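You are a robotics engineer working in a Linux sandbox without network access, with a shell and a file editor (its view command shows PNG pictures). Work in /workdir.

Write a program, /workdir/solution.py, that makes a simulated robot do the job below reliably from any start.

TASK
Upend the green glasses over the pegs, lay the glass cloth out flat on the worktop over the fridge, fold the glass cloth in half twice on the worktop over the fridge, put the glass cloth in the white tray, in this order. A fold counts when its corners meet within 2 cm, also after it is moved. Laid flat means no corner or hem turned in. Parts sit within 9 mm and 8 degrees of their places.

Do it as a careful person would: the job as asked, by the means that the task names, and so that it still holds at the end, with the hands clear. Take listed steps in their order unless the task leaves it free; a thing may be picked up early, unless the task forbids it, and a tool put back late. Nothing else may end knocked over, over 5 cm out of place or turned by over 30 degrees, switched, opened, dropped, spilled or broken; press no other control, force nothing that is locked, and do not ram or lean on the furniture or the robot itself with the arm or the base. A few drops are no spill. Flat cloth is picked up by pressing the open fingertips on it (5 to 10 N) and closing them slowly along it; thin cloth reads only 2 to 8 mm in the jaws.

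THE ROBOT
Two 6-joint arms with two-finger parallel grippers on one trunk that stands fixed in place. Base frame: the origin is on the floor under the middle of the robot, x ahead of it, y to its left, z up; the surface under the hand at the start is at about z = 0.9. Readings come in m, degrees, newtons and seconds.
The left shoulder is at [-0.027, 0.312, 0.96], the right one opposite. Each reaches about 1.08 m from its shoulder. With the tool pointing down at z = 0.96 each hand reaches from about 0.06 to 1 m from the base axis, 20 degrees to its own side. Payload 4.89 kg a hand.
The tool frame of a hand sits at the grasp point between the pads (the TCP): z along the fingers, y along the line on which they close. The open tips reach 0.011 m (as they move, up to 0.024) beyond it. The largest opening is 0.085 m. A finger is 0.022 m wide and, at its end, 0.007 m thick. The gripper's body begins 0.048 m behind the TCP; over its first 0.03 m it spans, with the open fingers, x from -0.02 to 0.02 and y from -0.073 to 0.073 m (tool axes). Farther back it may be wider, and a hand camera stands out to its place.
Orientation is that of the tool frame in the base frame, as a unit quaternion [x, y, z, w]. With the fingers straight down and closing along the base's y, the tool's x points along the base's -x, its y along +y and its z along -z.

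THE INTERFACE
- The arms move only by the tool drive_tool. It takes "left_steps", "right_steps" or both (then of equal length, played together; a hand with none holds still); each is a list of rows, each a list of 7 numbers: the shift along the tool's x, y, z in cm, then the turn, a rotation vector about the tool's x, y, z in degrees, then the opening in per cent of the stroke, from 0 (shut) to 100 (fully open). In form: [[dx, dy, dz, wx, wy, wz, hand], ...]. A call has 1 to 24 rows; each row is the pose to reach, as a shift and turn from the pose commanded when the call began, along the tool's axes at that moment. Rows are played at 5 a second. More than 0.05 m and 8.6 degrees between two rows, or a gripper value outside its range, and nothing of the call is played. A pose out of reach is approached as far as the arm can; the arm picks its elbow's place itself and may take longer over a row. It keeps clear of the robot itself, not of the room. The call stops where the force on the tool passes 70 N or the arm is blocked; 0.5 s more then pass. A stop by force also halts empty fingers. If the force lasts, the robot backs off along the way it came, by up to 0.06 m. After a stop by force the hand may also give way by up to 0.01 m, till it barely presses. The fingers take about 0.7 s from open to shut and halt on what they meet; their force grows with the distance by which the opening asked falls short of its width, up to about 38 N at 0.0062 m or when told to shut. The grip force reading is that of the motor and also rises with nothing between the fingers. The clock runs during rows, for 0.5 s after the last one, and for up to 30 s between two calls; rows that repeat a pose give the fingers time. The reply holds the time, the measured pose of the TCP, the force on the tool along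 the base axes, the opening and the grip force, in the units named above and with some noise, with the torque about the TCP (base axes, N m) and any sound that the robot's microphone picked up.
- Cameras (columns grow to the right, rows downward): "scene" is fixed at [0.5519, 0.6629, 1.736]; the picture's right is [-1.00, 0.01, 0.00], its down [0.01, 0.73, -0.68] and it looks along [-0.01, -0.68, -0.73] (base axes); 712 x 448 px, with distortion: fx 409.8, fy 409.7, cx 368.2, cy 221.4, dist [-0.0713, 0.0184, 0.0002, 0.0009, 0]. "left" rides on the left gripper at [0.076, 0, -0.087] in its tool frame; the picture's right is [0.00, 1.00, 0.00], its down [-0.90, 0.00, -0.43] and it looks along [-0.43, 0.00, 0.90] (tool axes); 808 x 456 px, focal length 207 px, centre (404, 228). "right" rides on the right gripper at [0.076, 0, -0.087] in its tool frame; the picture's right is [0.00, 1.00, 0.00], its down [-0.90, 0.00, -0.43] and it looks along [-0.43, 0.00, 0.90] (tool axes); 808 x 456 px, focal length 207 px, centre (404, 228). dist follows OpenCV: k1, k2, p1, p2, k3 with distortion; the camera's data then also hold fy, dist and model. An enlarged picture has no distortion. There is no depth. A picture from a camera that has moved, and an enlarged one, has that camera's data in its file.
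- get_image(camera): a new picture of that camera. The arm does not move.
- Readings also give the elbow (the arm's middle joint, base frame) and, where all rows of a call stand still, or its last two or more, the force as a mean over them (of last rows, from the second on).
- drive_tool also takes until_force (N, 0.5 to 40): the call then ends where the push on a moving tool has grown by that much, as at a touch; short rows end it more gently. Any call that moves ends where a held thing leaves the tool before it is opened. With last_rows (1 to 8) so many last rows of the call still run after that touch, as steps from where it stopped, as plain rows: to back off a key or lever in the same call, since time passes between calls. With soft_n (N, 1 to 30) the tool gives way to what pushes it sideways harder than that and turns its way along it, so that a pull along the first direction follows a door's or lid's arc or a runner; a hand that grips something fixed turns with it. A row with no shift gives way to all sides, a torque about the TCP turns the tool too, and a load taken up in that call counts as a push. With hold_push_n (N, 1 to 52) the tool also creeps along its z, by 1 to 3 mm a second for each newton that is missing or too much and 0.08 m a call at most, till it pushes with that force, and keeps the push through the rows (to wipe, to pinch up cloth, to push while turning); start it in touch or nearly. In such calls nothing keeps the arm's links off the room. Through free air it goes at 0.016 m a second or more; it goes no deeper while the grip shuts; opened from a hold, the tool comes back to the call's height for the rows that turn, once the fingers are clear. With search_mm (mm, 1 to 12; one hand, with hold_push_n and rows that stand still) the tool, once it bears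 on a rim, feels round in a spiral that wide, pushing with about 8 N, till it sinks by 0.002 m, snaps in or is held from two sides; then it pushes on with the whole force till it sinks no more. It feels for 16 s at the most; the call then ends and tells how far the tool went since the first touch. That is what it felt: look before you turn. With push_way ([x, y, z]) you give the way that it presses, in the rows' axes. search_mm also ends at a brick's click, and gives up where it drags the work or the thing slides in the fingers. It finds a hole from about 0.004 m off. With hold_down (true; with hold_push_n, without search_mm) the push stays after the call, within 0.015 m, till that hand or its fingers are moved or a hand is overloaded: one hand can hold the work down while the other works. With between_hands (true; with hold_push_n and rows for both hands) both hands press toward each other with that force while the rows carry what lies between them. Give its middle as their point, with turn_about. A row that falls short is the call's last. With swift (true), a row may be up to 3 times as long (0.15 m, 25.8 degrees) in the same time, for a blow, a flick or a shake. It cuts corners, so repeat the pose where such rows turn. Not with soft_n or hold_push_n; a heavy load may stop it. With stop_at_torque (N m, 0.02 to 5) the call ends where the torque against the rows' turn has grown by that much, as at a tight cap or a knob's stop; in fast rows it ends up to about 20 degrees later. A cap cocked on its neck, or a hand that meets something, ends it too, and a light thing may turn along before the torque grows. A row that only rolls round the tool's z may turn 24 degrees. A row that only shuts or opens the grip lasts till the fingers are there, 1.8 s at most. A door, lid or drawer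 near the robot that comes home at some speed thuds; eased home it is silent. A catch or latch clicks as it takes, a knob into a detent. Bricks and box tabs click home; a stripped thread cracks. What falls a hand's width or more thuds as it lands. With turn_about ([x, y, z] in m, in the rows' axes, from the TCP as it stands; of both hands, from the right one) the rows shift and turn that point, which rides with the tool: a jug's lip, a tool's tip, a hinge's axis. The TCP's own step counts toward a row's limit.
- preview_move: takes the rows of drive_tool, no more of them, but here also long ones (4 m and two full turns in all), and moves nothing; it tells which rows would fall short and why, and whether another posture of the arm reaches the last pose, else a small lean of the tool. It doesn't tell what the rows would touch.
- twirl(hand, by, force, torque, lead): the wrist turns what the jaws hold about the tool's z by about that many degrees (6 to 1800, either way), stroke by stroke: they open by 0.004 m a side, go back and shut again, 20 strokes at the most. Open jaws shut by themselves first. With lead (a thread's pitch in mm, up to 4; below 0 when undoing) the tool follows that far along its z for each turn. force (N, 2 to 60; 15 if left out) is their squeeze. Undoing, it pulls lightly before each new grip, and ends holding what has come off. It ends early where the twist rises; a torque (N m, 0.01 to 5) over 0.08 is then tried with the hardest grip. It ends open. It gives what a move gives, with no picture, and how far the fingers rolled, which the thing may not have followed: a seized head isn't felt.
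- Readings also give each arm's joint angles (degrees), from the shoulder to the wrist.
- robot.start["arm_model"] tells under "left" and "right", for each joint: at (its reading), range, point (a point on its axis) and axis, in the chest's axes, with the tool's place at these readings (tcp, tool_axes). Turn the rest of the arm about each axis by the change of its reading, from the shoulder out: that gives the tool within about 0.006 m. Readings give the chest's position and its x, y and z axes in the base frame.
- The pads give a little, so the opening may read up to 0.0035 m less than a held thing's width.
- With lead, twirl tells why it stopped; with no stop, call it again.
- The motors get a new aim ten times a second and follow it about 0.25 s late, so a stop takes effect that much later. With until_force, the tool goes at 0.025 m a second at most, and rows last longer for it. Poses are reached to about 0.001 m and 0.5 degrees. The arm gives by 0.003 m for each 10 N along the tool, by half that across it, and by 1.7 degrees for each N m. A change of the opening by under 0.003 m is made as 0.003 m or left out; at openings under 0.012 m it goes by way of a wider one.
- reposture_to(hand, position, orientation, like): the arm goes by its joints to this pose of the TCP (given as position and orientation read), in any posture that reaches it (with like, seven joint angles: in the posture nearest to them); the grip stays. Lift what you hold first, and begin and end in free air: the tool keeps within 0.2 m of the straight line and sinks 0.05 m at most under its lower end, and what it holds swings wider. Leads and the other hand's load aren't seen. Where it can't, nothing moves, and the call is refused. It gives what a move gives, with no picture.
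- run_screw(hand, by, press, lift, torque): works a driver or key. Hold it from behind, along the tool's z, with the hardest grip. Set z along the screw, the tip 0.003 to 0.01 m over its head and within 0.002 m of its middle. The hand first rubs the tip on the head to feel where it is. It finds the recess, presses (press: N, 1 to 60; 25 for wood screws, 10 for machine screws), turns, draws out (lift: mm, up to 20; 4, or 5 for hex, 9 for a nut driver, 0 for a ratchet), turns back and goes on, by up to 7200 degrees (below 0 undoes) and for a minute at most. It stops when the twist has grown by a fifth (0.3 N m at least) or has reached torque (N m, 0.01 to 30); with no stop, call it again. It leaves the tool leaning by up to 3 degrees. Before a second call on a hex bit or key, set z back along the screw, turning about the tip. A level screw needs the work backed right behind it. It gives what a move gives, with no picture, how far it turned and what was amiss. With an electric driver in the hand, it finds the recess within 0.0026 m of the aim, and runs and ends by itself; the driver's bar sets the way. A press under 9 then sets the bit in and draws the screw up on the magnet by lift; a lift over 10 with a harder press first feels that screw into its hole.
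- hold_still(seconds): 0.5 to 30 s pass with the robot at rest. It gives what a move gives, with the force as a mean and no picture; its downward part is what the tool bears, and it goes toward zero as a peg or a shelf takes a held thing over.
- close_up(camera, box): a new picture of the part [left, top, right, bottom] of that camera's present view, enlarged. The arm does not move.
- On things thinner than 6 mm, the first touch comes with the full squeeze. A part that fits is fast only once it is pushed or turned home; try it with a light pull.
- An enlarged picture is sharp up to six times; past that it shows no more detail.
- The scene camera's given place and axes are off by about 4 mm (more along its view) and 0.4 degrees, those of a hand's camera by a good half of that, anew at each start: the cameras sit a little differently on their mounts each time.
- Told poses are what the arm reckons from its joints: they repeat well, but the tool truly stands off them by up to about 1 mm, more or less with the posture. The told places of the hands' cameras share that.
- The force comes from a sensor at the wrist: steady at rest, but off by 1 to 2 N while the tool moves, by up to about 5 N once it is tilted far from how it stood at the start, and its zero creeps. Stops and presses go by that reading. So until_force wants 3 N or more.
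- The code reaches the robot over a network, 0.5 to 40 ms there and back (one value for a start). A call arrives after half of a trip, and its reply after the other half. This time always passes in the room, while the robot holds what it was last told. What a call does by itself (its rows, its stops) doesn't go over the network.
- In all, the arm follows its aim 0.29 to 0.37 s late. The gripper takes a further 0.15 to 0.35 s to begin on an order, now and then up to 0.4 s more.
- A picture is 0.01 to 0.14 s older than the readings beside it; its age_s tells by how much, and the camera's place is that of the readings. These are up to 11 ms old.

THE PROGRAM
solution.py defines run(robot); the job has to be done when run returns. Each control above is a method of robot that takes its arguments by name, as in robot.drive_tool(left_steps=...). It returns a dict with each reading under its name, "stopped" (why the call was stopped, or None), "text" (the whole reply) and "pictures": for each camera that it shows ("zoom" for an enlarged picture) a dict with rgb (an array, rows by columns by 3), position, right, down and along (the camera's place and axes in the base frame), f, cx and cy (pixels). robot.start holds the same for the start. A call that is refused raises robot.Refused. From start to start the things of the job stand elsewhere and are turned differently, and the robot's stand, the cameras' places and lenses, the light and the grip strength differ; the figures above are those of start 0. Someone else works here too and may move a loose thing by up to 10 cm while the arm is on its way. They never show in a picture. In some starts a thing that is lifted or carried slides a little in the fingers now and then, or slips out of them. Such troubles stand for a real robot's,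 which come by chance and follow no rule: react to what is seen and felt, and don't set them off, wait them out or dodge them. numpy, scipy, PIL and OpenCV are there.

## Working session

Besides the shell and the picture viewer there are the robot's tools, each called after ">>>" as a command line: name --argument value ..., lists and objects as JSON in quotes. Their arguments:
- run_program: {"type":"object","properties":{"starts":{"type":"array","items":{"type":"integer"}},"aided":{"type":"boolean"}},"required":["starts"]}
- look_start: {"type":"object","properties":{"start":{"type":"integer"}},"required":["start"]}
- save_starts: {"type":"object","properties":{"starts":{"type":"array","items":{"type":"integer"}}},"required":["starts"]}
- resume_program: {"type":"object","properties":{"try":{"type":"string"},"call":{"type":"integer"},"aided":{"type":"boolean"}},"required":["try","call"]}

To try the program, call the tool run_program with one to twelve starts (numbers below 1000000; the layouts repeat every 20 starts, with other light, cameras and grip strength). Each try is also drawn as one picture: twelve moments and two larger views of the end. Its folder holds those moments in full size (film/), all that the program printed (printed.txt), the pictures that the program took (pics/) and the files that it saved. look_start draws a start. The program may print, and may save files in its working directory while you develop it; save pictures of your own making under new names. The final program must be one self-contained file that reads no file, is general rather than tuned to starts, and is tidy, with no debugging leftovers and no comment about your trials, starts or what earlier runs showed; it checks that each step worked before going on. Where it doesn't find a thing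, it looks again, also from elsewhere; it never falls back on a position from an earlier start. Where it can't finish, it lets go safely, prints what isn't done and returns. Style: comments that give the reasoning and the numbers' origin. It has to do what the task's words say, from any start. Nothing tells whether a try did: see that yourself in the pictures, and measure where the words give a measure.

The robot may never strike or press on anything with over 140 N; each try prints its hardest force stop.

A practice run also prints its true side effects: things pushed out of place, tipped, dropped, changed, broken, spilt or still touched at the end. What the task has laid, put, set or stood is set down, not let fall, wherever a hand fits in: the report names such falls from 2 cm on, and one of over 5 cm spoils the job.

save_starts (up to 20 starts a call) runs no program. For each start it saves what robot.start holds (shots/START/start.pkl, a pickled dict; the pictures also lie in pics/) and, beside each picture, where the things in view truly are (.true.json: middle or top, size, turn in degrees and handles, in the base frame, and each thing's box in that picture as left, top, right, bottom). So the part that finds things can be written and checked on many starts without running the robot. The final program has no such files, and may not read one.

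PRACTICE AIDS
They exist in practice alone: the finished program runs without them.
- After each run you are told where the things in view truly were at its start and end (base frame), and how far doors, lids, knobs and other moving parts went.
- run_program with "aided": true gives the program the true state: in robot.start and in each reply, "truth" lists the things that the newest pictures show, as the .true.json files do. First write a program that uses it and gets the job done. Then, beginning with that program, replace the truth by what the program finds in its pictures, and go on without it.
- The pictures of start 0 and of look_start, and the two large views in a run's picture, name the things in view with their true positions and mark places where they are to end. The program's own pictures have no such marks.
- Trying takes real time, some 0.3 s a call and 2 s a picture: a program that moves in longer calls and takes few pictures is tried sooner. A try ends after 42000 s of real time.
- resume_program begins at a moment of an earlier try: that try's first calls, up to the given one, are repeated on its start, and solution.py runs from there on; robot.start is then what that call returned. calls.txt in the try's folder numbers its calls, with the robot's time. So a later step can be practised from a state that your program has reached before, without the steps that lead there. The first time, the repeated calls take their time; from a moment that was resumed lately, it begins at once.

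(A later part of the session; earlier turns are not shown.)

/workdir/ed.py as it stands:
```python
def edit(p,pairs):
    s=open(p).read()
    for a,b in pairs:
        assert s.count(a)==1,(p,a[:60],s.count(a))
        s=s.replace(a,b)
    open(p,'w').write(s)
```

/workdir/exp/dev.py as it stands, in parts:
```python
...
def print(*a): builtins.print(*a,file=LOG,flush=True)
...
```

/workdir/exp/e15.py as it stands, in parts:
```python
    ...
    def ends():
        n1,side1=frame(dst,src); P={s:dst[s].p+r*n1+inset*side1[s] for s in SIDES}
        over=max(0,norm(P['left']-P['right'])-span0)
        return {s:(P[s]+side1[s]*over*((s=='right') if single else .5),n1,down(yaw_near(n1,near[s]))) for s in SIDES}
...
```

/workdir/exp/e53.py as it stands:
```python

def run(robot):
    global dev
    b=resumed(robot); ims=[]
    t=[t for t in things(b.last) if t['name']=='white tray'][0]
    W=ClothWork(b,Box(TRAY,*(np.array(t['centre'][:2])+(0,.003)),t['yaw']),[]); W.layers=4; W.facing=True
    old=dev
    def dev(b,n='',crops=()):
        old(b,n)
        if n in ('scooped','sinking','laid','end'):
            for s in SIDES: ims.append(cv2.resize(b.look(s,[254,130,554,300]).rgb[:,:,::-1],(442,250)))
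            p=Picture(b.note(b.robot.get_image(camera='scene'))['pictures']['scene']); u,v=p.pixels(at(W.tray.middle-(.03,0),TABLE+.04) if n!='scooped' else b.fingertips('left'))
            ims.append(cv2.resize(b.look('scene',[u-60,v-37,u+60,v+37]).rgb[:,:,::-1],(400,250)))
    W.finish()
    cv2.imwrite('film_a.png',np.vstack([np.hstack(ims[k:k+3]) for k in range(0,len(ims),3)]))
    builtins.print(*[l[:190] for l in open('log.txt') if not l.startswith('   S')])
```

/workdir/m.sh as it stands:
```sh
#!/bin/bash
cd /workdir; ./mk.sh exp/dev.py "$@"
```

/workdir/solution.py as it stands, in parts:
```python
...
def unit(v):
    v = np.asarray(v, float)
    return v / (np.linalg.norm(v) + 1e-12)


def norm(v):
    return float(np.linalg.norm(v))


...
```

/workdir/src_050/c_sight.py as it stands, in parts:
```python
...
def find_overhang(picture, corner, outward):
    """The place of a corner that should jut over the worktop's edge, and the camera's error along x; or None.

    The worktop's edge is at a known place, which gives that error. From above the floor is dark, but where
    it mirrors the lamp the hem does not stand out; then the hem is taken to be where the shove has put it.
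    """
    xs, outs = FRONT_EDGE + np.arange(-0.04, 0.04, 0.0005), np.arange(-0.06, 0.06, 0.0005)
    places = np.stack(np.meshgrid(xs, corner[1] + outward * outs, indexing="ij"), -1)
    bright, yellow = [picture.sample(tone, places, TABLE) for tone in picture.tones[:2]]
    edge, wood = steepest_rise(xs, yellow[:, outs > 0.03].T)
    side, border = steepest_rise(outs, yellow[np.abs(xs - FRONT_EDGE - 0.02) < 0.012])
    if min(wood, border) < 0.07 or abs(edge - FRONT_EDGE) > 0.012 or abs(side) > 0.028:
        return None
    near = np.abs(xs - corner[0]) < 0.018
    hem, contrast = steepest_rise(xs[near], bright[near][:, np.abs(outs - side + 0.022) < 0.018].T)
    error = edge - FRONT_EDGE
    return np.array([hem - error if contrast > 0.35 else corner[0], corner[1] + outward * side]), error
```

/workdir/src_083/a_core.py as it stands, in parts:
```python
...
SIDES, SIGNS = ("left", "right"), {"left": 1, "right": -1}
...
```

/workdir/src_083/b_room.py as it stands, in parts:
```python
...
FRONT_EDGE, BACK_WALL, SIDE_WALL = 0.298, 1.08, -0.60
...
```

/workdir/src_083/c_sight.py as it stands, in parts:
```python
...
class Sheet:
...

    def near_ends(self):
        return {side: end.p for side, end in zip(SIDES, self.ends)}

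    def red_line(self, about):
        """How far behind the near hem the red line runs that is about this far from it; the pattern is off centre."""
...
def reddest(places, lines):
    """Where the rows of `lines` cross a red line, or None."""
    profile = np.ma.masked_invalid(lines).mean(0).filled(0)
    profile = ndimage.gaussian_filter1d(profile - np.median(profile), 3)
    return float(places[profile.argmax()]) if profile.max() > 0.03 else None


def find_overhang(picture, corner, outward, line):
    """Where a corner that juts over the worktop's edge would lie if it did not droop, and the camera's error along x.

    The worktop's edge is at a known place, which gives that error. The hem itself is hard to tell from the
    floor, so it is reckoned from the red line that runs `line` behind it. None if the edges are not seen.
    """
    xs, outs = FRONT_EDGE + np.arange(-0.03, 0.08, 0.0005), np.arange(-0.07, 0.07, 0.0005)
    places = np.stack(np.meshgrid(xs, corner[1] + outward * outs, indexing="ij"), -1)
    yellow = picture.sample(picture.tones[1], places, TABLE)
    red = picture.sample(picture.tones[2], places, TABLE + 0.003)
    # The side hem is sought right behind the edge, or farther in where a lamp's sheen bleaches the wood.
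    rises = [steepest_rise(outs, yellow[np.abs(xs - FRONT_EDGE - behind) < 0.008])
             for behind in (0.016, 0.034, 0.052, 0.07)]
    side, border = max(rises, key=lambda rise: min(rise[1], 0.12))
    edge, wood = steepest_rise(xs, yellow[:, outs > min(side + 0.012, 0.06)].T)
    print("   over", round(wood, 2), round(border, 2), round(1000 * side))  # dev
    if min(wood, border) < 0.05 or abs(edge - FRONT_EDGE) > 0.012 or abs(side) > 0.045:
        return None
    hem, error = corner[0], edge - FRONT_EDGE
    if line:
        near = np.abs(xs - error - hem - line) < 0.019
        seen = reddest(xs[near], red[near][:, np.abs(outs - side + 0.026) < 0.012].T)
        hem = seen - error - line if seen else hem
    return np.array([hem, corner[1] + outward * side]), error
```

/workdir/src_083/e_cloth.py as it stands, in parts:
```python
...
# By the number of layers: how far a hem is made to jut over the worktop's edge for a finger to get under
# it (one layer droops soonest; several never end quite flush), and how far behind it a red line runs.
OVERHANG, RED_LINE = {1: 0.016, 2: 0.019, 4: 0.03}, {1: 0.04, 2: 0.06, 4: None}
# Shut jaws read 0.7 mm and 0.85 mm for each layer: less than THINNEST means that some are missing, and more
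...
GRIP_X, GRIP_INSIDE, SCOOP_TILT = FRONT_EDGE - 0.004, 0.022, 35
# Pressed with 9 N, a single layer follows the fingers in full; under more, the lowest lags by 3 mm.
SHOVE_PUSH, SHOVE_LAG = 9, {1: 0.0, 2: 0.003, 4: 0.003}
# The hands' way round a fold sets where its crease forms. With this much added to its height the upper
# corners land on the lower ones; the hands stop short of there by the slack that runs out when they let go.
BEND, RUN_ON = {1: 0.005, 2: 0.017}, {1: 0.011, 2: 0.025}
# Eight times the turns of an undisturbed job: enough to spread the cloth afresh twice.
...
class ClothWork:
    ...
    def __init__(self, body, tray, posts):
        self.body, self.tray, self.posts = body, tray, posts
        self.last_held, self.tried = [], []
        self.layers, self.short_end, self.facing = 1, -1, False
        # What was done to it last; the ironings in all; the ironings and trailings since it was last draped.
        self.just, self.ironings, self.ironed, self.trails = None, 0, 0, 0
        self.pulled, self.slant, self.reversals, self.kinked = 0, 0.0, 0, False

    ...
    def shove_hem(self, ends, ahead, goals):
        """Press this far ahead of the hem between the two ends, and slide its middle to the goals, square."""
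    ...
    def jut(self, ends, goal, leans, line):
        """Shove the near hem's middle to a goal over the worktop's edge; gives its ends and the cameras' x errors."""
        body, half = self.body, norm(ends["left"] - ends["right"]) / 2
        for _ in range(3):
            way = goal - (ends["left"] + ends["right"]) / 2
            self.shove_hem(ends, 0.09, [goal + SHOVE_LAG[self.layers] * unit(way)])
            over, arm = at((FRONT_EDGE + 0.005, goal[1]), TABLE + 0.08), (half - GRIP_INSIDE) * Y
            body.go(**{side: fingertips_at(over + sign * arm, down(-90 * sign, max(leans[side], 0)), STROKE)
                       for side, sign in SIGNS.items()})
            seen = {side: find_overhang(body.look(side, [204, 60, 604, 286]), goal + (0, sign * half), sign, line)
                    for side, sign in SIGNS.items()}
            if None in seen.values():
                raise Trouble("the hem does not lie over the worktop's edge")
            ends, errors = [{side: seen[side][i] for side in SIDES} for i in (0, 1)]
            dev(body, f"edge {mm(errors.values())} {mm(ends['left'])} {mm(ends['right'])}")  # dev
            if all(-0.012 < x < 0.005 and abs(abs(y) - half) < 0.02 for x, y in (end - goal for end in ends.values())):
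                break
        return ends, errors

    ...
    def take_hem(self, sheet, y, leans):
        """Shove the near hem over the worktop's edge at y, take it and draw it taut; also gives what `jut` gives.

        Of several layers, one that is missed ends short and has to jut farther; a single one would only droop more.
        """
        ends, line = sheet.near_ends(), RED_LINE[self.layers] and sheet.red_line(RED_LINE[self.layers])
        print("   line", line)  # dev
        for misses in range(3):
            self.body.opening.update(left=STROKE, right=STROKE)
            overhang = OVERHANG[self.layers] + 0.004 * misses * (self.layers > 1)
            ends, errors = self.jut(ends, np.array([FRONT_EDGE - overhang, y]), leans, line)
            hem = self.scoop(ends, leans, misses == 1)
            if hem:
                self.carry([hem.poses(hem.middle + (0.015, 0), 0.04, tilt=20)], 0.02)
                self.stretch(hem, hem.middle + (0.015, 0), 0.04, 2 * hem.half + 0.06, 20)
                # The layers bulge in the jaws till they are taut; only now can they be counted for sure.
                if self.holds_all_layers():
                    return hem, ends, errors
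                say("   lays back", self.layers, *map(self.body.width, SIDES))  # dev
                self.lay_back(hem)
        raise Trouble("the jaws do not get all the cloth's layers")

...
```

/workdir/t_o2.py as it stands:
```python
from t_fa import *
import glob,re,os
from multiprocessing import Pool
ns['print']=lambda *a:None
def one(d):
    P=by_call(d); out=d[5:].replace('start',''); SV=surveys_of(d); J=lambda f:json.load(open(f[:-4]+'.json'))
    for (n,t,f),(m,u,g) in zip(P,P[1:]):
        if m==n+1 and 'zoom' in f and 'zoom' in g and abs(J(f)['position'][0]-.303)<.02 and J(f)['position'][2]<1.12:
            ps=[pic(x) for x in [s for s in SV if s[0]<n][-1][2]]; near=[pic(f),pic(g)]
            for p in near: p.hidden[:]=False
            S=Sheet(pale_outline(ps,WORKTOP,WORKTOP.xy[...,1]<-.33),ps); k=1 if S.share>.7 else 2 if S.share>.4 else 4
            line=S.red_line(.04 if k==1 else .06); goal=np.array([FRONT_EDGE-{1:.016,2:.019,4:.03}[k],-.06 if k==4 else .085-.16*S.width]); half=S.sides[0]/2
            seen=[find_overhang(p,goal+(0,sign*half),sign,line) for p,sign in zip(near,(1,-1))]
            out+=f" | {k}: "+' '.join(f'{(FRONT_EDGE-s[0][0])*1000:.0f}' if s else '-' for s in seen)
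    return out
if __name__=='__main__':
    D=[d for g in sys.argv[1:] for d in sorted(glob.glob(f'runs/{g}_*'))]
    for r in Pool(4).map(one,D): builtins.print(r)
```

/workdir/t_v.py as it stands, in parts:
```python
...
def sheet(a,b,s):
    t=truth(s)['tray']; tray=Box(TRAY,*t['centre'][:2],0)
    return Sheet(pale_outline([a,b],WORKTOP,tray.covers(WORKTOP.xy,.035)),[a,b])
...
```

```bash
cd /workdir && python - <<'E'
from ed import edit
edit('src/e_cloth.py',[
('''# it (one layer droops soonest; several never end quite flush), and how far behind it a red line runs.
OVERHANG, RED_LINE = {1: 0.016, 2: 0.019, 4: 0.03}, {1: 0.04, 2: 0.06, 4: None}''',
'''# it (one layer droops soonest; several never end quite flush), and how far behind it a red line runs.
OVERHANG, RED_LINE = {1: 0.016, 2: 0.019, 4: 0.027}, {1: 0.04, 2: 0.06, 4: 0.06}'''),
("{1: 0.005, 2: 0.017}, {1: 0.011, 2: 0.025}","{1: 0.005, 2: 0.0145}, {1: 0.011, 2: 0.026}"),
('''        self.layers, self.short_end, self.facing = 1, -1, False
''','''        self.layers, self.short_end, self.facing, self.survey_error = 1, -1, False, 0.0
'''),
('''        """Shove the near hem's middle to a goal over the worktop's edge; gives its ends and the cameras' x errors."""
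''','''        """Shove the near hem's middle to a goal over the worktop's edge; gives its ends and the cameras' x errors.

        7 mm too far out, a hem droops so steeply that a finger tucks it in. The survey may be off by as much, but
        always alike: so what the near pictures show is allowed for the next time.
        """
'''),
('''            if all(-0.012 < x < 0.005 and abs(abs(y) - half) < 0.02 for x, y in (end - goal for end in ends.values())):
                break
''','''            ahead, aside = (np.array([*ends.values()]) - goal).T
            self.survey_error = np.clip(self.survey_error - ahead.mean(), -0.008, 0.008)
            if abs(ahead.mean()) < 0.004 and ahead.max() < 0.006 and np.abs(np.abs(aside) - half).max() < 0.02:
                break
'''),
('''        ends, line = sheet.near_ends(), RED_LINE[self.layers] and sheet.red_line(RED_LINE[self.layers])
''','''        ends = {side: end.p - (self.survey_error, 0) for side, end in zip(SIDES, sheet.ends)}
        line = sheet.red_line(RED_LINE[self.layers])
'''),
])
edit('src/c_sight.py',[
('''    def near_ends(self):
        return {side: end.p for side, end in zip(SIDES, self.ends)}

''',''),
('''    hem, error = corner[0], edge - FRONT_EDGE
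    if line:
        near = np.abs(xs - error - hem - line) < 0.019
        seen = reddest(xs[near], red[near][:, np.abs(outs - side + 0.026) < 0.012].T)
        hem = seen - error - line if seen else hem
    return np.array([hem, corner[1] + outward * side]), error
''','''    error = edge - FRONT_EDGE
    near = np.abs(xs - error - corner[0] - line) < 0.019
    seen = reddest(xs[near], red[near][:, np.abs(outs - side + 0.026) < 0.012].T)
    return np.array([seen - error - line if seen else corner[0], corner[1] + outward * side]), error
'''),
])
E
grep -n near_ends src/*.py exp/e5*.py; cat exp/e50.py; cat exp/quick.py; cat t_st.py
```

```text
def run(robot):
    global PLEAT
    n=start_number(robot); VARIANT.update(pleat='across'); OVERHANG[4]=.03
    if n%2: PLEAT=(90,.037,.048)
    cloth_only(robot,18)
import traceback
def cloth_only(robot,turns=18):
    """upend only the nearest glass, then do the cloth"""
    global TURNS,plan_order
    TURNS=turns
    body=Body(robot); g=GlassWork(body)
    try:
        body.opening["left"] = TAKE_OPENING
        body.go(left=[LEFT_WAY_IN, MEETING.back(0.12)])
        plan_order=lambda takes,puts,standing,pegs,others:(int(np.argmax([p[1] for p in standing])),int(np.argsort([p[1] for p in pegs])[-2]))
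        for _ in range(4):
            g.survey()
            try:
                if g.lying is None or not g.pick_up(): g.upend_one()
            except Trouble as e: say('glass',str(e)[:40]); g.recover()
            if g.filled: break
        body.go(left=[LEFT_WAY_IN, LOOKOUTS["left"]])
        c=ClothWork(body,find_tray([Picture(robot.start['pictures']['right'])]),g.upright())
        print('== flat')
        c.finish(); say('Done',round(body.last['time']))
    except Exception as e:
        say('TROUBLE',repr(e)[:100],round(body.last['time'])); print(traceback.format_exc()[-900:]); dev(body,'trouble')
import re,glob,sys,numpy as np
def C(l): return np.array([eval(c) for c in re.findall(r'\([-\d]+,[-\d]+,[-\d]+\)',l.split(' T ')[1])])
for d in sorted(glob.glob(f'runs/{int(sys.argv[1]):03d}_*')):
    L=open(d+'/log.txt').read().split('\n'); L=L[L.index('== flat'):]; out=[]; st='flat'; S=[]
    for i,l in enumerate(L):
        if l.startswith('== '):
            if l[3:]!=st:
                p=[m for m in L[:i] if ' survey ' in m][-1]; p=p if ' T ' in p else ''
                out.append('|'+l[3:].replace('fold','f')+' '+re.sub(r'.*\) ','',p))
            st=l[3:]
        if st=='flat':
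            if l.startswith('   S '): out.append(l.split()[1][1:])
            if 'pinched' in l and 'w5' not in l and 'w4' not in l: out.append('/'.join(re.findall(r'w([\d.]+)',l)))
            if 'span' in l: out.append('s'+l.split()[1][2:])
        if 'reversed' in l or 'mishap' in l: out.append(l.strip()[:30])
        if ' scooped ' in l or ' hanging ' in l: out.append('/'.join(re.findall(r'w([\d.]+)',l)))
        if l.startswith('   tray'): t=eval(l.split()[1])
        if ' end ' in l and ' T ' in l: out.append('|end '+re.sub(r'.*\) ','',l)+f' at {C(l)[:,0].min()-t[0]},{C(l)[:,1].mean()-t[1]:.0f}')
    print(d[14:],*out[1:])
```

```bash
cd /workdir && sed -i 's/if g.lying is None or not g.pick_up()/if not g.pick_up()/' exp/quick.py; ./m.sh exp/e53.py
```

```text
(no output)
```

>>> resume_program --try "083_start176" --call 284 --aided true

```text
start 176: the program ran to its end; ended at 653 s after 66 calls; force stops 0; side effects: none; picture: runs/085_start176/film.png
truly, at the start (base frame, m): peg board middle [0.807, -0.375, 0.947], turned -86.0 degrees; green juice glass middle [0.65, -0.182, 0.97], turned -96.0 degrees; green juice glass middle [0.664, -0.256, 0.97], turned -93.0 degrees; green juice glass middle [0.689, -0.348, 0.97], turned -69.0 degrees; green juice glass middle [0.679, -0.447, 0.97], turned -98.0 degrees; green juice glass middle [0.675, -0.534, 0.97], turned -64.0 degrees; glass cloth middle [0.473, -0.271, 0.916], its own corners [[0.364, -0.347, 0.901], [0.594, -0.361, 0.903], [0.588, -0.199, 0.901], [0.357, -0.215, 0.901]], 28% lying open; worktop over the fridge top [0.57, 0.06, 0.9], turned -90.0 degrees; cloth tray top [0.448, -0.496, 0.904], turned 0.0 degrees; white tray middle [0.448, -0.496, 0.915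], turned 0.0 degrees
truly, at the end (base frame, m): peg board middle [0.807, -0.375, 0.947], turned -86.0 degrees; green juice glass middle [0.799, -0.23, 0.986], turned -84.0 degrees; green juice glass middle [0.815, -0.509, 0.986], turned 155.0 degrees; green juice glass middle [0.803, -0.302, 0.986], turned 168.0 degrees; green juice glass middle [0.805, -0.371, 0.986], turned -142.0 degrees; green juice glass middle [0.81, -0.44, 0.986], turned 84.0 degrees; glass cloth middle [0.458, -0.493, 0.909], its own corners [[0.342, -0.548, 0.906], [0.348, -0.545, 0.908], [0.347, -0.549, 0.91], [0.342, -0.551, 0.905]], 26% lying open; worktop over the fridge top [0.57, 0.06, 0.9], turned -90.0 degrees; cloth tray top [0.448, -0.496, 0.904], turned 0.0 degrees; white tray middle [0.448, -0.496, 0.915], turned 0.0 degrees; small wine glass middle [0.62, 0.495, 0.976], turned -90.0 degrees
truly, parts that move: kitchen scale tare button slides from 0 (shut) to 2 (open) mm: -0 at the start, -0 to -0 on the way, -0 at the end
582 survey L(571,210,336)w0.0 R(560,-230,326)w0.0 T 0.27 (341,-97,2) (346,-95,4) (346,-102,5) (343,-98,1) G 2 7 all 8
    line 0.05800000000000001
 592 shoved L(360,-61,3)w86.1 R(450,-299,289)w85.2 T 0.26 (273,-135,-24) (271,-134,-13) (269,-141,-9) (274,-136,-24) G 1 8 all 17
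    over 0.14 0.25 -5
    over 0.2 0.26 1
 597 edge (-1,-1) (256,15) (263,-142) L(301,-1,76)w84.9 R(303,-118,80)w85.2 T 0.25 (274,-137,-26) (272,-135,-15) (269,-142,-11) (276,-137,-27) G 2 9 all 18
 607 shoved L(363,-60,3)w85.5 R(450,-300,289)w85.2 T 0.27 (271,-133,-7) (276,-131,-1) (275,-139,2) (273,-134,-7) G 2 9 all 12
    over 0.15 0.25 -2
    over 0.2 0.19 -1
 612 edge (-1,0) (273,18) (275,-139) L(304,-1,76)w84.9 R(303,-119,80)w85.2 T 0.27 (272,-133,-8) (276,-132,-1) (275,-139,1) (273,-134,-8) G 1 7 all 11
 621 scooped L(296,-4,6)w6.0 R(295,-116,8)w4.5 T 0.25 (277,-124,33) (279,-121,31) (278,-128,34) (279,-125,29) G 5 8 all 8
    span 0.109 [-0.2 -1.1 -1.1] [-0.1  3.3  0.1]
 627 hanging L(444,-35,249)w3.9 R(444,-145,249)w3.9 T 0.05 (436,-152,279) (437,-150,276) (437,-156,279) (436,-153,275) G 4 7 all 7
    tray (448,-493)
 632 over L(610,-430,239)w3.9 R(610,-539,241)w3.9 T 0.07 (588,-531,262) (591,-530,260) (587,-535,265) (589,-534,259) G 4 8 all 8
 636 sinking L(465,-430,62)w3.9 R(463,-540,64)w3.9 T 0.22 (444,-532,88) (447,-531,85) (444,-536,91) (445,-535,85) G 4 8 all 8
 639 laid L(380,-430,25)w3.9 R(379,-539,27)w3.9 T 0.24 (367,-532,55) (370,-531,52) (368,-535,58) (368,-535,53) G 4 7 all 7
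 650 end L(450,151,276)w30.0 R(500,-400,227)w30.0 T 0.26 (342,-548,6) (348,-545,8) (347,-549,10) (342,-551,5) G 3 5 all 9
    in tray 0.95 0.0
```

```bash
cd /workdir && python - <<'E'
from ed import edit
edit('src/e_cloth.py',[
('''# Pressed with 9 N, a single layer follows the fingers in full; under more, the lowest lags by 3 mm.
SHOVE_PUSH, SHOVE_LAG = 9, {1: 0.0, 2: 0.003, 4: 0.003}
''','''# Pressed with 9 N, all the layers follow the fingers to within 3 mm.
SHOVE_PUSH = 9
'''),
('''            way = goal - (ends["left"] + ends["right"]) / 2
            self.shove_hem(ends, 0.09, [goal + SHOVE_LAG[self.layers] * unit(way)])
''','''            self.shove_hem(ends, 0.09, [goal])
'''),
("{1: 0.016, 2: 0.019, 4: 0.027}","{1: 0.016, 2: 0.02, 4: 0.027}"),
])
E
./final.sh && python lint.py | grep -v 'unused local'; cp -r src src_086; cp solution.py final_086.py
cat > gap.py <<'E'
import sys,re,numpy as np
for l in sys.stdin:
    if '[[' in l:
        c=np.array(eval(l[l.index('[['):])); print(l.split()[0],round(1000*np.linalg.norm(c[:,None]-c,axis=-1).max(),1),end='; ')
E
```

```text
2036 solution.py
unused globals {'run'}
[]
```

>>> run_program --starts '[184,185,186,187,188,189,190,191,192,193,194,195]'

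```text
start 184: the program ran to its end; ended at 612 s after 315 calls; force stops 0; side effects: none; picture: runs/086_start184/film.png
truly, at the start (base frame, m): peg board middle [0.8, -0.303, 0.947], turned -80.0 degrees; green juice glass middle [0.633, -0.139, 0.97], turned -89.0 degrees; green juice glass middle [0.636, -0.252, 0.97], turned -70.0 degrees; green juice glass middle [0.643, -0.331, 0.97], turned -106.0 degrees; green juice glass middle [0.671, -0.433, 0.97], turned -98.0 degrees; green juice glass middle [0.706, -0.538, 0.97], turned -93.0 degrees; glass cloth middle [0.473, -0.271, 0.916], its own corners [[0.364, -0.347, 0.901], [0.594, -0.361, 0.903], [0.588, -0.199, 0.901], [0.357, -0.215, 0.901]], 28% lying open; worktop over the fridge top [0.57, 0.06, 0.9], turned -90.0 degrees; cloth tray top [0.488, -0.484, 0.904], turned 3.0 degrees; white tray middle [0.488, -0.484, 0.915], turned 3.0 degrees
truly, at the end (base frame, m): peg board middle [0.8, -0.303, 0.947], turned -80.0 degrees; green juice glass middle [0.777, -0.17, 0.986], turned -92.0 degrees; green juice glass middle [0.799, -0.308, 0.986], turned -168.0 degrees; green juice glass middle [0.812, -0.378, 0.986], turned -155.0 degrees; green juice glass middle [0.825, -0.446, 0.986], turned -160.0 degrees; green juice glass middle [0.788, -0.24, 0.986], turned 114.0 degrees; glass cloth middle [0.492, -0.492, 0.909], its own corners [[0.378, -0.549, 0.905], [0.385, -0.551, 0.908], [0.38, -0.552, 0.91], [0.384, -0.555, 0.905]], 27% lying open; worktop over the fridge top [0.57, 0.06, 0.9], turned -90.0 degrees; cloth tray top [0.488, -0.484, 0.904], turned 3.0 degrees; white tray middle [0.488, -0.484, 0.915], turned 3.0 degrees; small wine glass middle [0.62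, 0.495, 0.976], turned -90.0 degrees
truly, parts that move: kitchen scale tare button slides from 0 (shut) to 2 (open) mm: -0 at the start, -0 to -0 on the way, -0 at the end; fridge wall switch turns from 0 (shut) to 14 (open) degrees: -0 at the start, -0 to -0 on the way, -0 at the end; kettle switch turns from 0 (shut) to 14 (open) degrees: 0 at the start, 0 to 0 on the way, 0 at the end
Done: the glasses are on the pegs and the folded cloth is in the tray.

start 185: the program ran to its end; ended at 644 s after 320 calls; force stops 0; side effects: none; picture: runs/086_start185/film.png
truly, at the start (base frame, m): peg board middle [0.778, -0.285, 0.947], turned -85.0 degrees; green juice glass middle [0.666, -0.119, 0.97], turned -74.0 degrees; green juice glass middle [0.677, -0.292, 0.97], turned -89.0 degrees; green juice glass middle [0.66, -0.365, 0.97], turned -89.0 degrees; green juice glass middle [0.667, -0.444, 0.97], turned -97.0 degrees; green juice glass middle [0.699, -0.557, 0.97], turned -88.0 degrees; glass cloth middle [0.473, -0.271, 0.916], its own corners [[0.364, -0.347, 0.901], [0.594, -0.361, 0.903], [0.588, -0.199, 0.901], [0.357, -0.215, 0.901]], 28% lying open; worktop over the fridge top [0.57, 0.06, 0.9], turned -90.0 degrees; cloth tray top [0.481, -0.485, 0.904], turned 0.0 degrees; white tray middle [0.481, -0.485, 0.915], turned 0.0 degrees
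truly, at the end (base frame, m): peg board middle [0.778, -0.285, 0.947], turned -85.0 degrees; green juice glass middle [0.768, -0.147, 0.986], turned -106.0 degrees; green juice glass middle [0.778, -0.285, 0.986], turned -91.0 degrees; green juice glass middle [0.789, -0.425, 0.986], turned -50.0 degrees; green juice glass middle [0.785, -0.356, 0.986], turned 157.0 degrees; green juice glass middle [0.774, -0.215, 0.986], turned 98.0 degrees; glass cloth middle [0.482, -0.483, 0.909], its own corners [[0.367, -0.541, 0.906], [0.371, -0.537, 0.908], [0.372, -0.537, 0.913], [0.371, -0.543, 0.905]], 25% lying open; worktop over the fridge top [0.57, 0.06, 0.9], turned -90.0 degrees; cloth tray top [0.481, -0.485, 0.904], turned 0.0 degrees; white tray middle [0.481, -0.485, 0.915], turned 0.0 degrees
truly, parts that move: kitchen scale tare button slides from 0 (shut) to 2 (open) mm: -0 at the start, -0 to -0 on the way, -0 at the end; fridge wall switch turns from 0 (shut) to 14 (open) degrees: -0 at the start, -0 to -0 on the way, -0 at the end; kettle switch turns from 0 (shut) to 14 (open) degrees: 0 at the start, 0 to 0 on the way, 0 at the end
Done: the glasses are on the pegs and the folded cloth is in the tray.

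start 186: the program ran to its end; ended at 640 s after 312 calls; force stops 0; side effects: none; picture: runs/086_start186/film.png
truly, at the start (base frame, m): peg board middle [0.842, -0.25, 0.947], turned -95.0 degrees; green juice glass middle [0.573, -0.119, 0.97], turned -103.0 degrees; green juice glass middle [0.634, -0.285, 0.97], turned -99.0 degrees; green juice glass middle [0.738, -0.34, 0.97], turned -130.0 degrees; green juice glass middle [0.707, -0.425, 0.97], turned -96.0 degrees; green juice glass middle [0.741, -0.53, 0.97], turned -116.0 degrees; glass cloth middle [0.473, -0.271, 0.916], its own corners [[0.364, -0.347, 0.901], [0.594, -0.361, 0.903], [0.588, -0.199, 0.901], [0.357, -0.215, 0.901]], 28% lying open; worktop over the fridge top [0.57, 0.06, 0.9], turned -90.0 degrees; cloth tray top [0.48, -0.478, 0.904], turned 2.0 degrees; white tray middle [0.48, -0.478, 0.915], turned 2.0 degrees
truly, at the end (base frame, m): peg board middle [0.842, -0.25, 0.947], turned -95.0 degrees; green juice glass middle [0.834, -0.393, 0.986], turned -78.0 degrees; green juice glass middle [0.842, -0.254, 0.986], turned -11.0 degrees; green juice glass middle [0.858, -0.113, 0.986], turned -15.0 degrees; green juice glass middle [0.848, -0.184, 0.986], turned -24.0 degrees; green juice glass middle [0.838, -0.322, 0.986], turned -54.0 degrees; glass cloth middle [0.474, -0.481, 0.909], its own corners [[0.358, -0.54, 0.905], [0.364, -0.537, 0.907], [0.366, -0.539, 0.909], [0.364, -0.544, 0.905]], 26% lying open; worktop over the fridge top [0.57, 0.06, 0.9], turned -90.0 degrees; cloth tray top [0.48, -0.478, 0.904], turned 2.0 degrees; white tray middle [0.48, -0.478, 0.915], turned 2.0 degrees; small wine glass middle [0.62, 0.495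, 0.976], turned -90.0 degrees
truly, parts that move: kitchen scale tare button slides from 0 (shut) to 2 (open) mm: -0 at the start, -0 to -0 on the way, -0 at the end; fridge wall switch turns from 0 (shut) to 14 (open) degrees: -0 at the start, -0 to -0 on the way, -0 at the end; kettle switch turns from 0 (shut) to 14 (open) degrees: 0 at the start, 0 to 0 on the way, 0 at the end
Done: the glasses are on the pegs and the folded cloth is in the tray.

start 187: the program ran to its end; ended at 635 s after 313 calls; force stops 0; side effects: none; picture: runs/086_start187/film.png
truly, at the start (base frame, m): peg board middle [0.789, -0.341, 0.947], turned -89.0 degrees; green juice glass middle [0.657, -0.084, 0.97], turned -127.0 degrees; green juice glass middle [0.692, -0.269, 0.97], turned -107.0 degrees; green juice glass middle [0.696, -0.351, 0.97], turned -88.0 degrees; green juice glass middle [0.704, -0.444, 0.97], turned -85.0 degrees; green juice glass middle [0.676, -0.528, 0.97], turned -77.0 degrees; glass cloth middle [0.473, -0.271, 0.916], its own corners [[0.364, -0.347, 0.901], [0.594, -0.361, 0.903], [0.588, -0.199, 0.901], [0.357, -0.215, 0.901]], 28% lying open; worktop over the fridge top [0.57, 0.06, 0.9], turned -90.0 degrees; cloth tray top [0.496, -0.486, 0.904], turned 0.0 degrees; white tray middle [0.496, -0.486, 0.915], turned 0.0 degrees
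truly, at the end (base frame, m): peg board middle [0.789, -0.341, 0.947], turned -89.0 degrees; green juice glass middle [0.787, -0.27, 0.986], turned -51.0 degrees; green juice glass middle [0.789, -0.339, 0.986], turned -152.0 degrees; green juice glass middle [0.792, -0.478, 0.986], turned 158.0 degrees; green juice glass middle [0.79, -0.409, 0.986], turned 125.0 degrees; green juice glass middle [0.784, -0.201, 0.986], turned 98.0 degrees; glass cloth middle [0.496, -0.486, 0.909], its own corners [[0.379, -0.543, 0.905], [0.388, -0.541, 0.908], [0.383, -0.541, 0.909], [0.385, -0.547, 0.905]], 26% lying open; worktop over the fridge top [0.57, 0.06, 0.9], turned -90.0 degrees; cloth tray top [0.496, -0.486, 0.904], turned 0.0 degrees; white tray middle [0.496, -0.486, 0.915], turned 0.0 degrees; small wine glass middle [0.62, 0.495, 0.976], turned -90.0 degrees
truly, parts that move: kitchen scale tare button slides from 0 (shut) to 2 (open) mm: -0 at the start, -0 to -0 on the way, -0 at the end; fridge wall switch turns from 0 (shut) to 14 (open) degrees: -0 at the start, -0 to -0 on the way, -0 at the end; kettle switch turns from 0 (shut) to 14 (open) degrees: 0 at the start, 0 to 0 on the way, 0 at the end
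Done: the glasses are on the pegs and the folded cloth is in the tray.

start 188: the program ran to its end; ended at 835 s after 393 calls; force stops 0; side effects: none; picture: runs/086_start188/film.png
truly, at the start (base frame, m): peg board middle [0.878, -0.253, 0.947], turned -71.0 degrees; green juice glass middle [0.691, -0.169, 0.97], turned -112.0 degrees; green juice glass middle [0.734, -0.26, 0.97], turned -104.0 degrees; green juice glass middle [0.724, -0.355, 0.97], turned -76.0 degrees; green juice glass middle [0.701, -0.437, 0.97], turned -95.0 degrees; green juice glass middle [0.667, -0.529, 0.97], turned -84.0 degrees; glass cloth middle [0.473, -0.271, 0.916], its own corners [[0.364, -0.347, 0.901], [0.594, -0.361, 0.903], [0.588, -0.199, 0.901], [0.357, -0.215, 0.901]], 28% lying open; worktop over the fridge top [0.57, 0.06, 0.9], turned -90.0 degrees; cloth tray top [0.484, -0.485, 0.904], turned 3.0 degrees; white tray middle [0.484, -0.485, 0.915], turned 3.0 degrees
truly, at the end (base frame, m): peg board middle [0.878, -0.253, 0.947], turned -71.0 degrees; green juice glass middle [0.857, -0.19, 0.986], turned -149.0 degrees; green juice glass middle [0.837, -0.124, 0.986], turned -126.0 degrees; green juice glass middle [0.926, -0.39, 0.986], turned -65.0 degrees; green juice glass middle [0.901, -0.323, 0.986], turned 157.0 degrees; green juice glass middle [0.879, -0.256, 0.986], turned 135.0 degrees; glass cloth middle [0.48, -0.477, 0.909], its own corners [[0.365, -0.408, 0.918], [0.38, -0.411, 0.905], [0.374, -0.409, 0.906], [0.368, -0.41, 0.912]], 26% lying open; worktop over the fridge top [0.57, 0.06, 0.9], turned -90.0 degrees; cloth tray top [0.484, -0.485, 0.904], turned 3.0 degrees; white tray middle [0.484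, -0.485, 0.915], turned 3.0 degrees
truly, parts that move: kitchen scale tare button slides from 0 (shut) to 2 (open) mm: -0 at the start, -0 to -0 on the way, -0 at the end; fridge wall switch turns from 0 (shut) to 14 (open) degrees: -0 at the start, -0 to -0 on the way, -0 at the end; kettle switch turns from 0 (shut) to 14 (open) degrees: 0 at the start, 0 to 0 on the way, 0 at the end
Done: the glasses are on the pegs and the folded cloth is in the tray.

start 189: the program ran to its end; ended at 629 s after 318 calls; force stops 0; side effects: none; picture: runs/086_start189/film.png
truly, at the start (base frame, m): peg board middle [0.872, -0.307, 0.947], turned -106.0 degrees; green juice glass middle [0.566, -0.104, 0.97], turned -54.0 degrees; green juice glass middle [0.739, -0.254, 0.97], turned -87.0 degrees; green juice glass middle [0.713, -0.361, 0.97], turned -125.0 degrees; green juice glass middle [0.716, -0.437, 0.97], turned -89.0 degrees; green juice glass middle [0.696, -0.531, 0.97], turned -107.0 degrees; glass cloth middle [0.473, -0.271, 0.916], its own corners [[0.364, -0.347, 0.901], [0.594, -0.36, 0.903], [0.588, -0.198, 0.901], [0.357, -0.215, 0.901]], 28% lying open; worktop over the fridge top [0.57, 0.06, 0.9], turned -90.0 degrees; cloth tray top [0.48, -0.494, 0.904], turned 0.0 degrees; white tray middle [0.48, -0.494, 0.915], turned 0.0 degrees
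truly, at the end (base frame, m): peg board middle [0.872, -0.307, 0.947], turned -106.0 degrees; green juice glass middle [0.832, -0.442, 0.986], turned 145.0 degrees; green juice glass middle [0.911, -0.173, 0.986], turned -84.0 degrees; green juice glass middle [0.87, -0.308, 0.986], turned 16.0 degrees; green juice glass middle [0.891, -0.239, 0.986], turned -111.0 degrees; green juice glass middle [0.851, -0.375, 0.986], turned -142.0 degrees; glass cloth middle [0.477, -0.495, 0.91], its own corners [[0.362, -0.55, 0.906], [0.365, -0.552, 0.908], [0.364, -0.551, 0.91], [0.369, -0.55, 0.905]], 25% lying open; worktop over the fridge top [0.57, 0.06, 0.9], turned -90.0 degrees; cloth tray top [0.48, -0.494, 0.904], turned 0.0 degrees; white tray middle [0.48, -0.494, 0.915], turned 0.0 degrees
truly, parts that move: fridge wall switch turns from 0 (shut) to 14 (open) degrees: -0 at the start, -0 to -0 on the way, -0 at the end; kitchen scale tare button slides from 0 (shut) to 2 (open) mm: -0 at the start, -0 to -0 on the way, -0 at the end; kettle switch turns from 0 (shut) to 14 (open) degrees: 0 at the start, 0 to 0 on the way, 0 at the end
Done: the glasses are on the pegs and the folded cloth is in the tray.

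start 190: the program ran to its end; ended at 3565 s after 1592 calls; force stops 0; side effects: none; picture: runs/086_start190/film.png
truly, at the start (base frame, m): peg board middle [0.865, -0.294, 0.947], turned -70.0 degrees; green juice glass middle [0.641, -0.114, 0.97], turned -64.0 degrees; green juice glass middle [0.642, -0.263, 0.97], turned -109.0 degrees; green juice glass middle [0.711, -0.337, 0.97], turned -89.0 degrees; green juice glass middle [0.715, -0.406, 0.97], turned -101.0 degrees; green juice glass middle [0.67, -0.508, 0.97], turned -129.0 degrees; glass cloth middle [0.473, -0.271, 0.916], its own corners [[0.364, -0.347, 0.901], [0.594, -0.361, 0.903], [0.588, -0.199, 0.901], [0.357, -0.215, 0.901]], 28% lying open; worktop over the fridge top [0.57, 0.06, 0.9], turned -90.0 degrees; cloth tray top [0.471, -0.481, 0.904], turned 0.0 degrees; white tray middle [0.471, -0.481, 0.915], turned 0.0 degrees
truly, at the end (base frame, m): peg board middle [0.865, -0.295, 0.947], turned -70.0 degrees; green juice glass middle [0.865, -0.3, 0.986], turned -177.0 degrees; green juice glass middle [0.819, -0.169, 0.986], turned -133.0 degrees; green juice glass middle [0.841, -0.235, 0.986], turned -151.0 degrees; green juice glass middle [0.914, -0.432, 0.986], turned -180.0 degrees; green juice glass middle [0.888, -0.366, 0.986], turned -162.0 degrees; glass cloth middle [0.414, 0.082, 0.911], its own corners [[0.603, 0.104, 0.903], [0.252, 0.152, 0.881], [0.382, 0.143, 0.903], [0.48, -0.039, 0.923]], 29% lying open; worktop over the fridge top [0.57, 0.06, 0.9], turned -90.0 degrees; cloth tray top [0.471, -0.481, 0.904], turned 0.0 degrees; small wine glass middle [0.62, 0.495, 0.976], turned -90.0 degrees; teaspoon middle [0.65,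 0.415, 0.907], turned -4.0 degrees; white tray middle [0.471, -0.481, 0.915], turned 0.0 degrees; kitchen scale tare button middle [0.864, 0.205, 0.919], slid to -0.0 (shut 0.0, open 0.002)
truly, parts that move: kitchen scale tare button slides from 0 (shut) to 2 (open) mm: -0 at the start, -0 to -0 on the way, -0 at the end; fridge wall switch turns from 0 (shut) to 14 (open) degrees: -0 at the start, -0 to -0 on the way, -0 at the end; kettle switch turns from 0 (shut) to 14 (open) degrees: 0 at the start, 0 to 0 on the way, 0 at the end; kettle lid turns from 0 (shut) to 82 (open) degrees: -0 at the start, -0 to -0 on the way, -0 at the end; top right counter drawer slides from 0 (shut) to 655 (open) mm: 0 at the start, 0 to 0 on the way, 0 at the end
Going on with the cloth, though a corner of the cloth is not where it was.
Going on with the cloth, though a corner of the cloth is not where it was.
Going on with the cloth, though a corner of the cloth is not where it was.
Going on with the cloth, though the cloth has caught on a finger.
Going on with the cloth, though the cloth has caught on a finger.
Going on with the cloth, though the cloth has caught on a finger.
Going on with the cloth, though the cloth has caught on a finger.
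Going on with the cloth, though a corner of the cloth is not where it was.
Going on with the cloth, though a corner of the cloth is not where it was.
Going on with the cloth, though a corner of the cloth is not where it was.
Going on with the cloth, though a corner of the cloth is not where it was.
Going on with the cloth, though the cloth has caught on a finger.
Going on with the cloth, though the cloth has caught on a finger.
Going on with the cloth, though the cloth has caught on a finger.
Going on with the cloth, though stopped in row 8 (left hand): the held thing left the tool; the commanded pose is now the measured one.
Going on with the cloth, though a corner of the cloth is not where it was.
Going on with the cloth, though a corner of the cloth is not where it was.
Going on with the cloth, though a corner of the cloth is not where it was.
Going on with the cloth, though a corner of the cloth is not where it was.
Going on with the cloth, though a corner of the cloth is not where it was.
Stopped, as the cloth does not come right. Not done: laying the cloth flat and folding it; the second fold; putting the cloth in the tray.

start 191: the program ran to its end; ended at 629 s after 311 calls; force stops 0; side effects: none; picture: runs/086_start191/film.png
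truly, at the start (base frame, m): peg board middle [0.834, -0.344, 0.947], turned -92.0 degrees; green juice glass middle [0.662, -0.16, 0.97], turned -101.0 degrees; green juice glass middle [0.689, -0.271, 0.97], turned -104.0 degrees; green juice glass middle [0.657, -0.339, 0.97], turned -89.0 degrees; green juice glass middle [0.727, -0.347, 0.97], turned -86.0 degrees; green juice glass middle [0.73, -0.499, 0.97], turned -121.0 degrees; glass cloth middle [0.473, -0.271, 0.916], its own corners [[0.364, -0.347, 0.901], [0.594, -0.36, 0.903], [0.588, -0.198, 0.901], [0.357, -0.215, 0.901]], 28% lying open; worktop over the fridge top [0.57, 0.06, 0.9], turned -90.0 degrees; cloth tray top [0.491, -0.493, 0.904], turned -2.0 degrees; white tray middle [0.491, -0.493, 0.915], turned -2.0 degrees
truly, at the end (base frame, m): peg board middle [0.834, -0.344, 0.947], turned -92.0 degrees; green juice glass middle [0.834, -0.347, 0.986], turned 1.0 degrees; green juice glass middle [0.842, -0.206, 0.986], turned -166.0 degrees; green juice glass middle [0.837, -0.274, 0.986], turned -11.0 degrees; green juice glass middle [0.834, -0.415, 0.986], turned -174.0 degrees; green juice glass middle [0.83, -0.483, 0.986], turned -169.0 degrees; glass cloth middle [0.491, -0.491, 0.909], its own corners [[0.376, -0.547, 0.906], [0.378, -0.547, 0.908], [0.377, -0.545, 0.91], [0.382, -0.544, 0.905]], 26% lying open; worktop over the fridge top [0.57, 0.06, 0.9], turned -90.0 degrees; cloth tray top [0.491, -0.493, 0.904], turned -2.0 degrees; white tray middle [0.491, -0.493, 0.915], turned -2.0 degrees
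truly, parts that move: kitchen scale tare button slides from 0 (shut) to 2 (open) mm: -0 at the start, -0 to -0 on the way, -0 at the end; fridge wall switch turns from 0 (shut) to 14 (open) degrees: -0 at the start, -0 to -0 on the way, -0 at the end; kettle switch turns from 0 (shut) to 14 (open) degrees: 0 at the start, 0 to 0 on the way, 0 at the end
Done: the glasses are on the pegs and the folded cloth is in the tray.

start 192: the program ran to its end; ended at 726 s after 366 calls; force stops 0; side effects: none; picture: runs/086_start192/film.png
truly, at the start (base frame, m): peg board middle [0.829, -0.344, 0.947], turned -73.0 degrees; green juice glass middle [0.687, -0.064, 0.97], turned -99.0 degrees; green juice glass middle [0.682, -0.258, 0.97], turned -96.0 degrees; green juice glass middle [0.675, -0.36, 0.97], turned -98.0 degrees; green juice glass middle [0.681, -0.441, 0.97], turned -104.0 degrees; green juice glass middle [0.697, -0.538, 0.97], turned -88.0 degrees; glass cloth middle [0.473, -0.271, 0.916], its own corners [[0.364, -0.347, 0.901], [0.594, -0.361, 0.903], [0.588, -0.199, 0.901], [0.357, -0.215, 0.901]], 28% lying open; worktop over the fridge top [0.57, 0.06, 0.9], turned -90.0 degrees; cloth tray top [0.49, -0.482, 0.904], turned -2.0 degrees; white tray middle [0.49, -0.482, 0.915], turned -2.0 degrees
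truly, at the end (base frame, m): peg board middle [0.829, -0.344, 0.947], turned -73.0 degrees; green juice glass middle [0.784, -0.212, 0.986], turned -81.0 degrees; green juice glass middle [0.845, -0.413, 0.986], turned -148.0 degrees; green juice glass middle [0.824, -0.346, 0.986], turned -142.0 degrees; green juice glass middle [0.866, -0.477, 0.986], turned -146.0 degrees; green juice glass middle [0.803, -0.276, 0.986], turned 124.0 degrees; glass cloth middle [0.486, -0.476, 0.91], its own corners [[0.373, -0.53, 0.906], [0.374, -0.531, 0.908], [0.373, -0.53, 0.91], [0.377, -0.526, 0.905]], 26% lying open; worktop over the fridge top [0.57, 0.06, 0.9], turned -90.0 degrees; cloth tray top [0.49, -0.482, 0.904], turned -2.0 degrees; white tray middle [0.49, -0.482, 0.915], turned -2.0 degrees; small wine glass middle [0.62, 0.495, 0.976], turned -90.0 degrees
truly, parts that move: kitchen scale tare button slides from 0 (shut) to 2 (open) mm: -0 at the start, -0 to -0 on the way, -0 at the end; fridge wall switch turns from 0 (shut) to 14 (open) degrees: -0 at the start, -0 to -0 on the way, -0 at the end; kettle switch turns from 0 (shut) to 14 (open) degrees: 0 at the start, 0 to 0 on the way, 0 at the end
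Going on with the glasses, though the right hand holds no glass.
Going on with the glasses, though the right hand holds no glass.
Done: the glasses are on the pegs and the folded cloth is in the tray.

start 193: the program ran to its end; ended at 647 s after 333 calls; force stops 0; side effects: none; picture: runs/086_start193/film.png
truly, at the start (base frame, m): peg board middle [0.845, -0.29, 0.947], turned -100.0 degrees; green juice glass middle [0.584, -0.115, 0.97], turned -110.0 degrees; green juice glass middle [0.643, -0.275, 0.97], turned -62.0 degrees; green juice glass middle [0.675, -0.364, 0.97], turned -103.0 degrees; green juice glass middle [0.708, -0.436, 0.97], turned -80.0 degrees; green juice glass middle [0.69, -0.532, 0.97], turned -65.0 degrees; glass cloth middle [0.473, -0.271, 0.916], its own corners [[0.364, -0.347, 0.901], [0.594, -0.361, 0.903], [0.588, -0.199, 0.901], [0.357, -0.215, 0.901]], 28% lying open; worktop over the fridge top [0.57, 0.06, 0.9], turned -90.0 degrees; cloth tray top [0.484, -0.489, 0.904], turned 4.0 degrees; white tray middle [0.484, -0.489, 0.915], turned 4.0 degrees
truly, at the end (base frame, m): peg board middle [0.845, -0.29, 0.947], turned -100.0 degrees; green juice glass middle [0.831, -0.36, 0.986], turned -155.0 degrees; green juice glass middle [0.843, -0.292, 0.986], turned -39.0 degrees; green juice glass middle [0.866, -0.15, 0.986], turned -106.0 degrees; green juice glass middle [0.82, -0.428, 0.986], turned -179.0 degrees; green juice glass middle [0.855, -0.222, 0.986], turned -114.0 degrees; glass cloth middle [0.487, -0.49, 0.909], its own corners [[0.374, -0.551, 0.906], [0.379, -0.549, 0.908], [0.378, -0.551, 0.909], [0.377, -0.554, 0.905]], 26% lying open; worktop over the fridge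 top [0.57, 0.06, 0.9], turned -90.0 degrees; cloth tray top [0.484, -0.489, 0.904], turned 4.0 degrees; white tray middle [0.484, -0.489, 0.915], turned 4.0 degrees; small wine glass middle [0.62, 0.495, 0.976], turned -90.0 degrees
truly, parts that move: kitchen scale tare button slides from 0 (shut) to 2 (open) mm: -0 at the start, -0 to -0 on the way, -0 at the end; fridge wall switch turns from 0 (shut) to 14 (open) degrees: -0 at the start, -0 to -0 on the way, -0 at the end; kettle switch turns from 0 (shut) to 14 (open) degrees: 0 at the start, 0 to 0 on the way, 0 at the end
Going on with the glasses, though the right hand holds no glass.
Done: the glasses are on the pegs and the folded cloth is in the tray.

start 194: the program ran to its end; ended at 638 s after 318 calls; force stops 0; side effects: none; picture: runs/086_start194/film.png
truly, at the start (base frame, m): peg board middle [0.769, -0.394, 0.947], turned -92.0 degrees; green juice glass middle [0.618, -0.175, 0.97], turned -90.0 degrees; green juice glass middle [0.683, -0.269, 0.97], turned -84.0 degrees; green juice glass middle [0.673, -0.343, 0.97], turned -80.0 degrees; green juice glass middle [0.68, -0.437, 0.97], turned -91.0 degrees; green juice glass middle [0.675, -0.551, 0.97], turned -102.0 degrees; glass cloth middle [0.473, -0.271, 0.916], its own corners [[0.364, -0.347, 0.901], [0.594, -0.361, 0.903], [0.588, -0.199, 0.901], [0.357, -0.215, 0.901]], 28% lying open; worktop over the fridge top [0.57, 0.06, 0.9], turned -90.0 degrees; cloth tray top [0.49, -0.488, 0.904], turned 3.0 degrees; white tray middle [0.49, -0.488, 0.915], turned 3.0 degrees
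truly, at the end (base frame, m): peg board middle [0.769, -0.394, 0.947], turned -92.0 degrees; green juice glass middle [0.771, -0.329, 0.986], turned -9.0 degrees; green juice glass middle [0.764, -0.467, 0.986], turned 172.0 degrees; green juice glass middle [0.767, -0.397, 0.986], turned -31.0 degrees; green juice glass middle [0.771, -0.259, 0.986], turned -149.0 degrees; green juice glass middle [0.76, -0.537, 0.986], turned 114.0 degrees; glass cloth middle [0.487, -0.482, 0.909], its own corners [[0.376, -0.543, 0.907], [0.377, -0.541, 0.908], [0.376, -0.541, 0.91], [0.38, -0.541, 0.905]], 25% lying open; worktop over the fridge top [0.57, 0.06, 0.9], turned -90.0 degrees; cloth tray top [0.49, -0.488, 0.904], turned 3.0 degrees; white tray middle [0.49, -0.488, 0.915], turned 3.0 degrees; small wine glass middle [0.62, 0.495, 0.976], turned -90.0 degrees
truly, parts that move: kitchen scale tare button slides from 0 (shut) to 2 (open) mm: -0 at the start, -0 to -0 on the way, -0 at the end; fridge wall switch turns from 0 (shut) to 14 (open) degrees: -0 at the start, -0 to -0 on the way, -0 at the end; kettle switch turns from 0 (shut) to 14 (open) degrees: 0 at the start, 0 to 0 on the way, 0 at the end
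Done: the glasses are on the pegs and the folded cloth is in the tray.

start 195: the program ran to its end; ended at 695 s after 352 calls; force stops 0; side effects: none; picture: runs/086_start195/film.png
truly, at the start (base frame, m): peg board middle [0.806, -0.375, 0.947], turned -89.0 degrees; green juice glass middle [0.624, -0.168, 0.97], turned -69.0 degrees; green juice glass middle [0.69, -0.277, 0.97], turned -84.0 degrees; green juice glass middle [0.68, -0.365, 0.97], turned -95.0 degrees; green juice glass middle [0.674, -0.445, 0.97], turned -90.0 degrees; green juice glass middle [0.71, -0.516, 0.97], turned -118.0 degrees; glass cloth middle [0.473, -0.271, 0.916], its own corners [[0.364, -0.347, 0.901], [0.594, -0.36, 0.903], [0.588, -0.198, 0.901], [0.357, -0.215, 0.901]], 28% lying open; worktop over the fridge top [0.57, 0.06, 0.9], turned -90.0 degrees; cloth tray top [0.464, -0.485, 0.904], turned 5.0 degrees; white tray middle [0.464, -0.485, 0.915], turned 5.0 degrees
truly, at the end (base frame, m): peg board middle [0.806, -0.375, 0.947], turned -89.0 degrees; green juice glass middle [0.806, -0.376, 0.986], turned -105.0 degrees; green juice glass middle [0.805, -0.445, 0.986], turned 166.0 degrees; green juice glass middle [0.804, -0.235, 0.986], turned -16.0 degrees; green juice glass middle [0.805, -0.304, 0.986], turned 141.0 degrees; green juice glass middle [0.805, -0.515, 0.986], turned -172.0 degrees; glass cloth middle [0.464, -0.482, 0.909], its own corners [[0.355, -0.55, 0.906], [0.359, -0.552, 0.908], [0.358, -0.552, 0.91], [0.363, -0.55, 0.905]], 25% lying open; worktop over the fridge top [0.57, 0.06, 0.9], turned -90.0 degrees; cloth tray top [0.464, -0.485, 0.904], turned 5.0 degrees; white tray middle [0.464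, -0.485, 0.915], turned 5.0 degrees
truly, parts that move: kitchen scale tare button slides from 0 (shut) to 2 (open) mm: -0 at the start, -0 to -0 on the way, -0 at the end; fridge wall switch turns from 0 (shut) to 14 (open) degrees: -0 at the start, -0 to -0 on the way, -0 at the end; kettle switch turns from 0 (shut) to 14 (open) degrees: 0 at the start, 0 to 0 on the way, 0 at the end
Going on with the glasses, though the right hand holds no glass.
Going on with the glasses, though the right hand holds no glass.
Done: the glasses are on the pegs and the folded cloth is in the tray.
```

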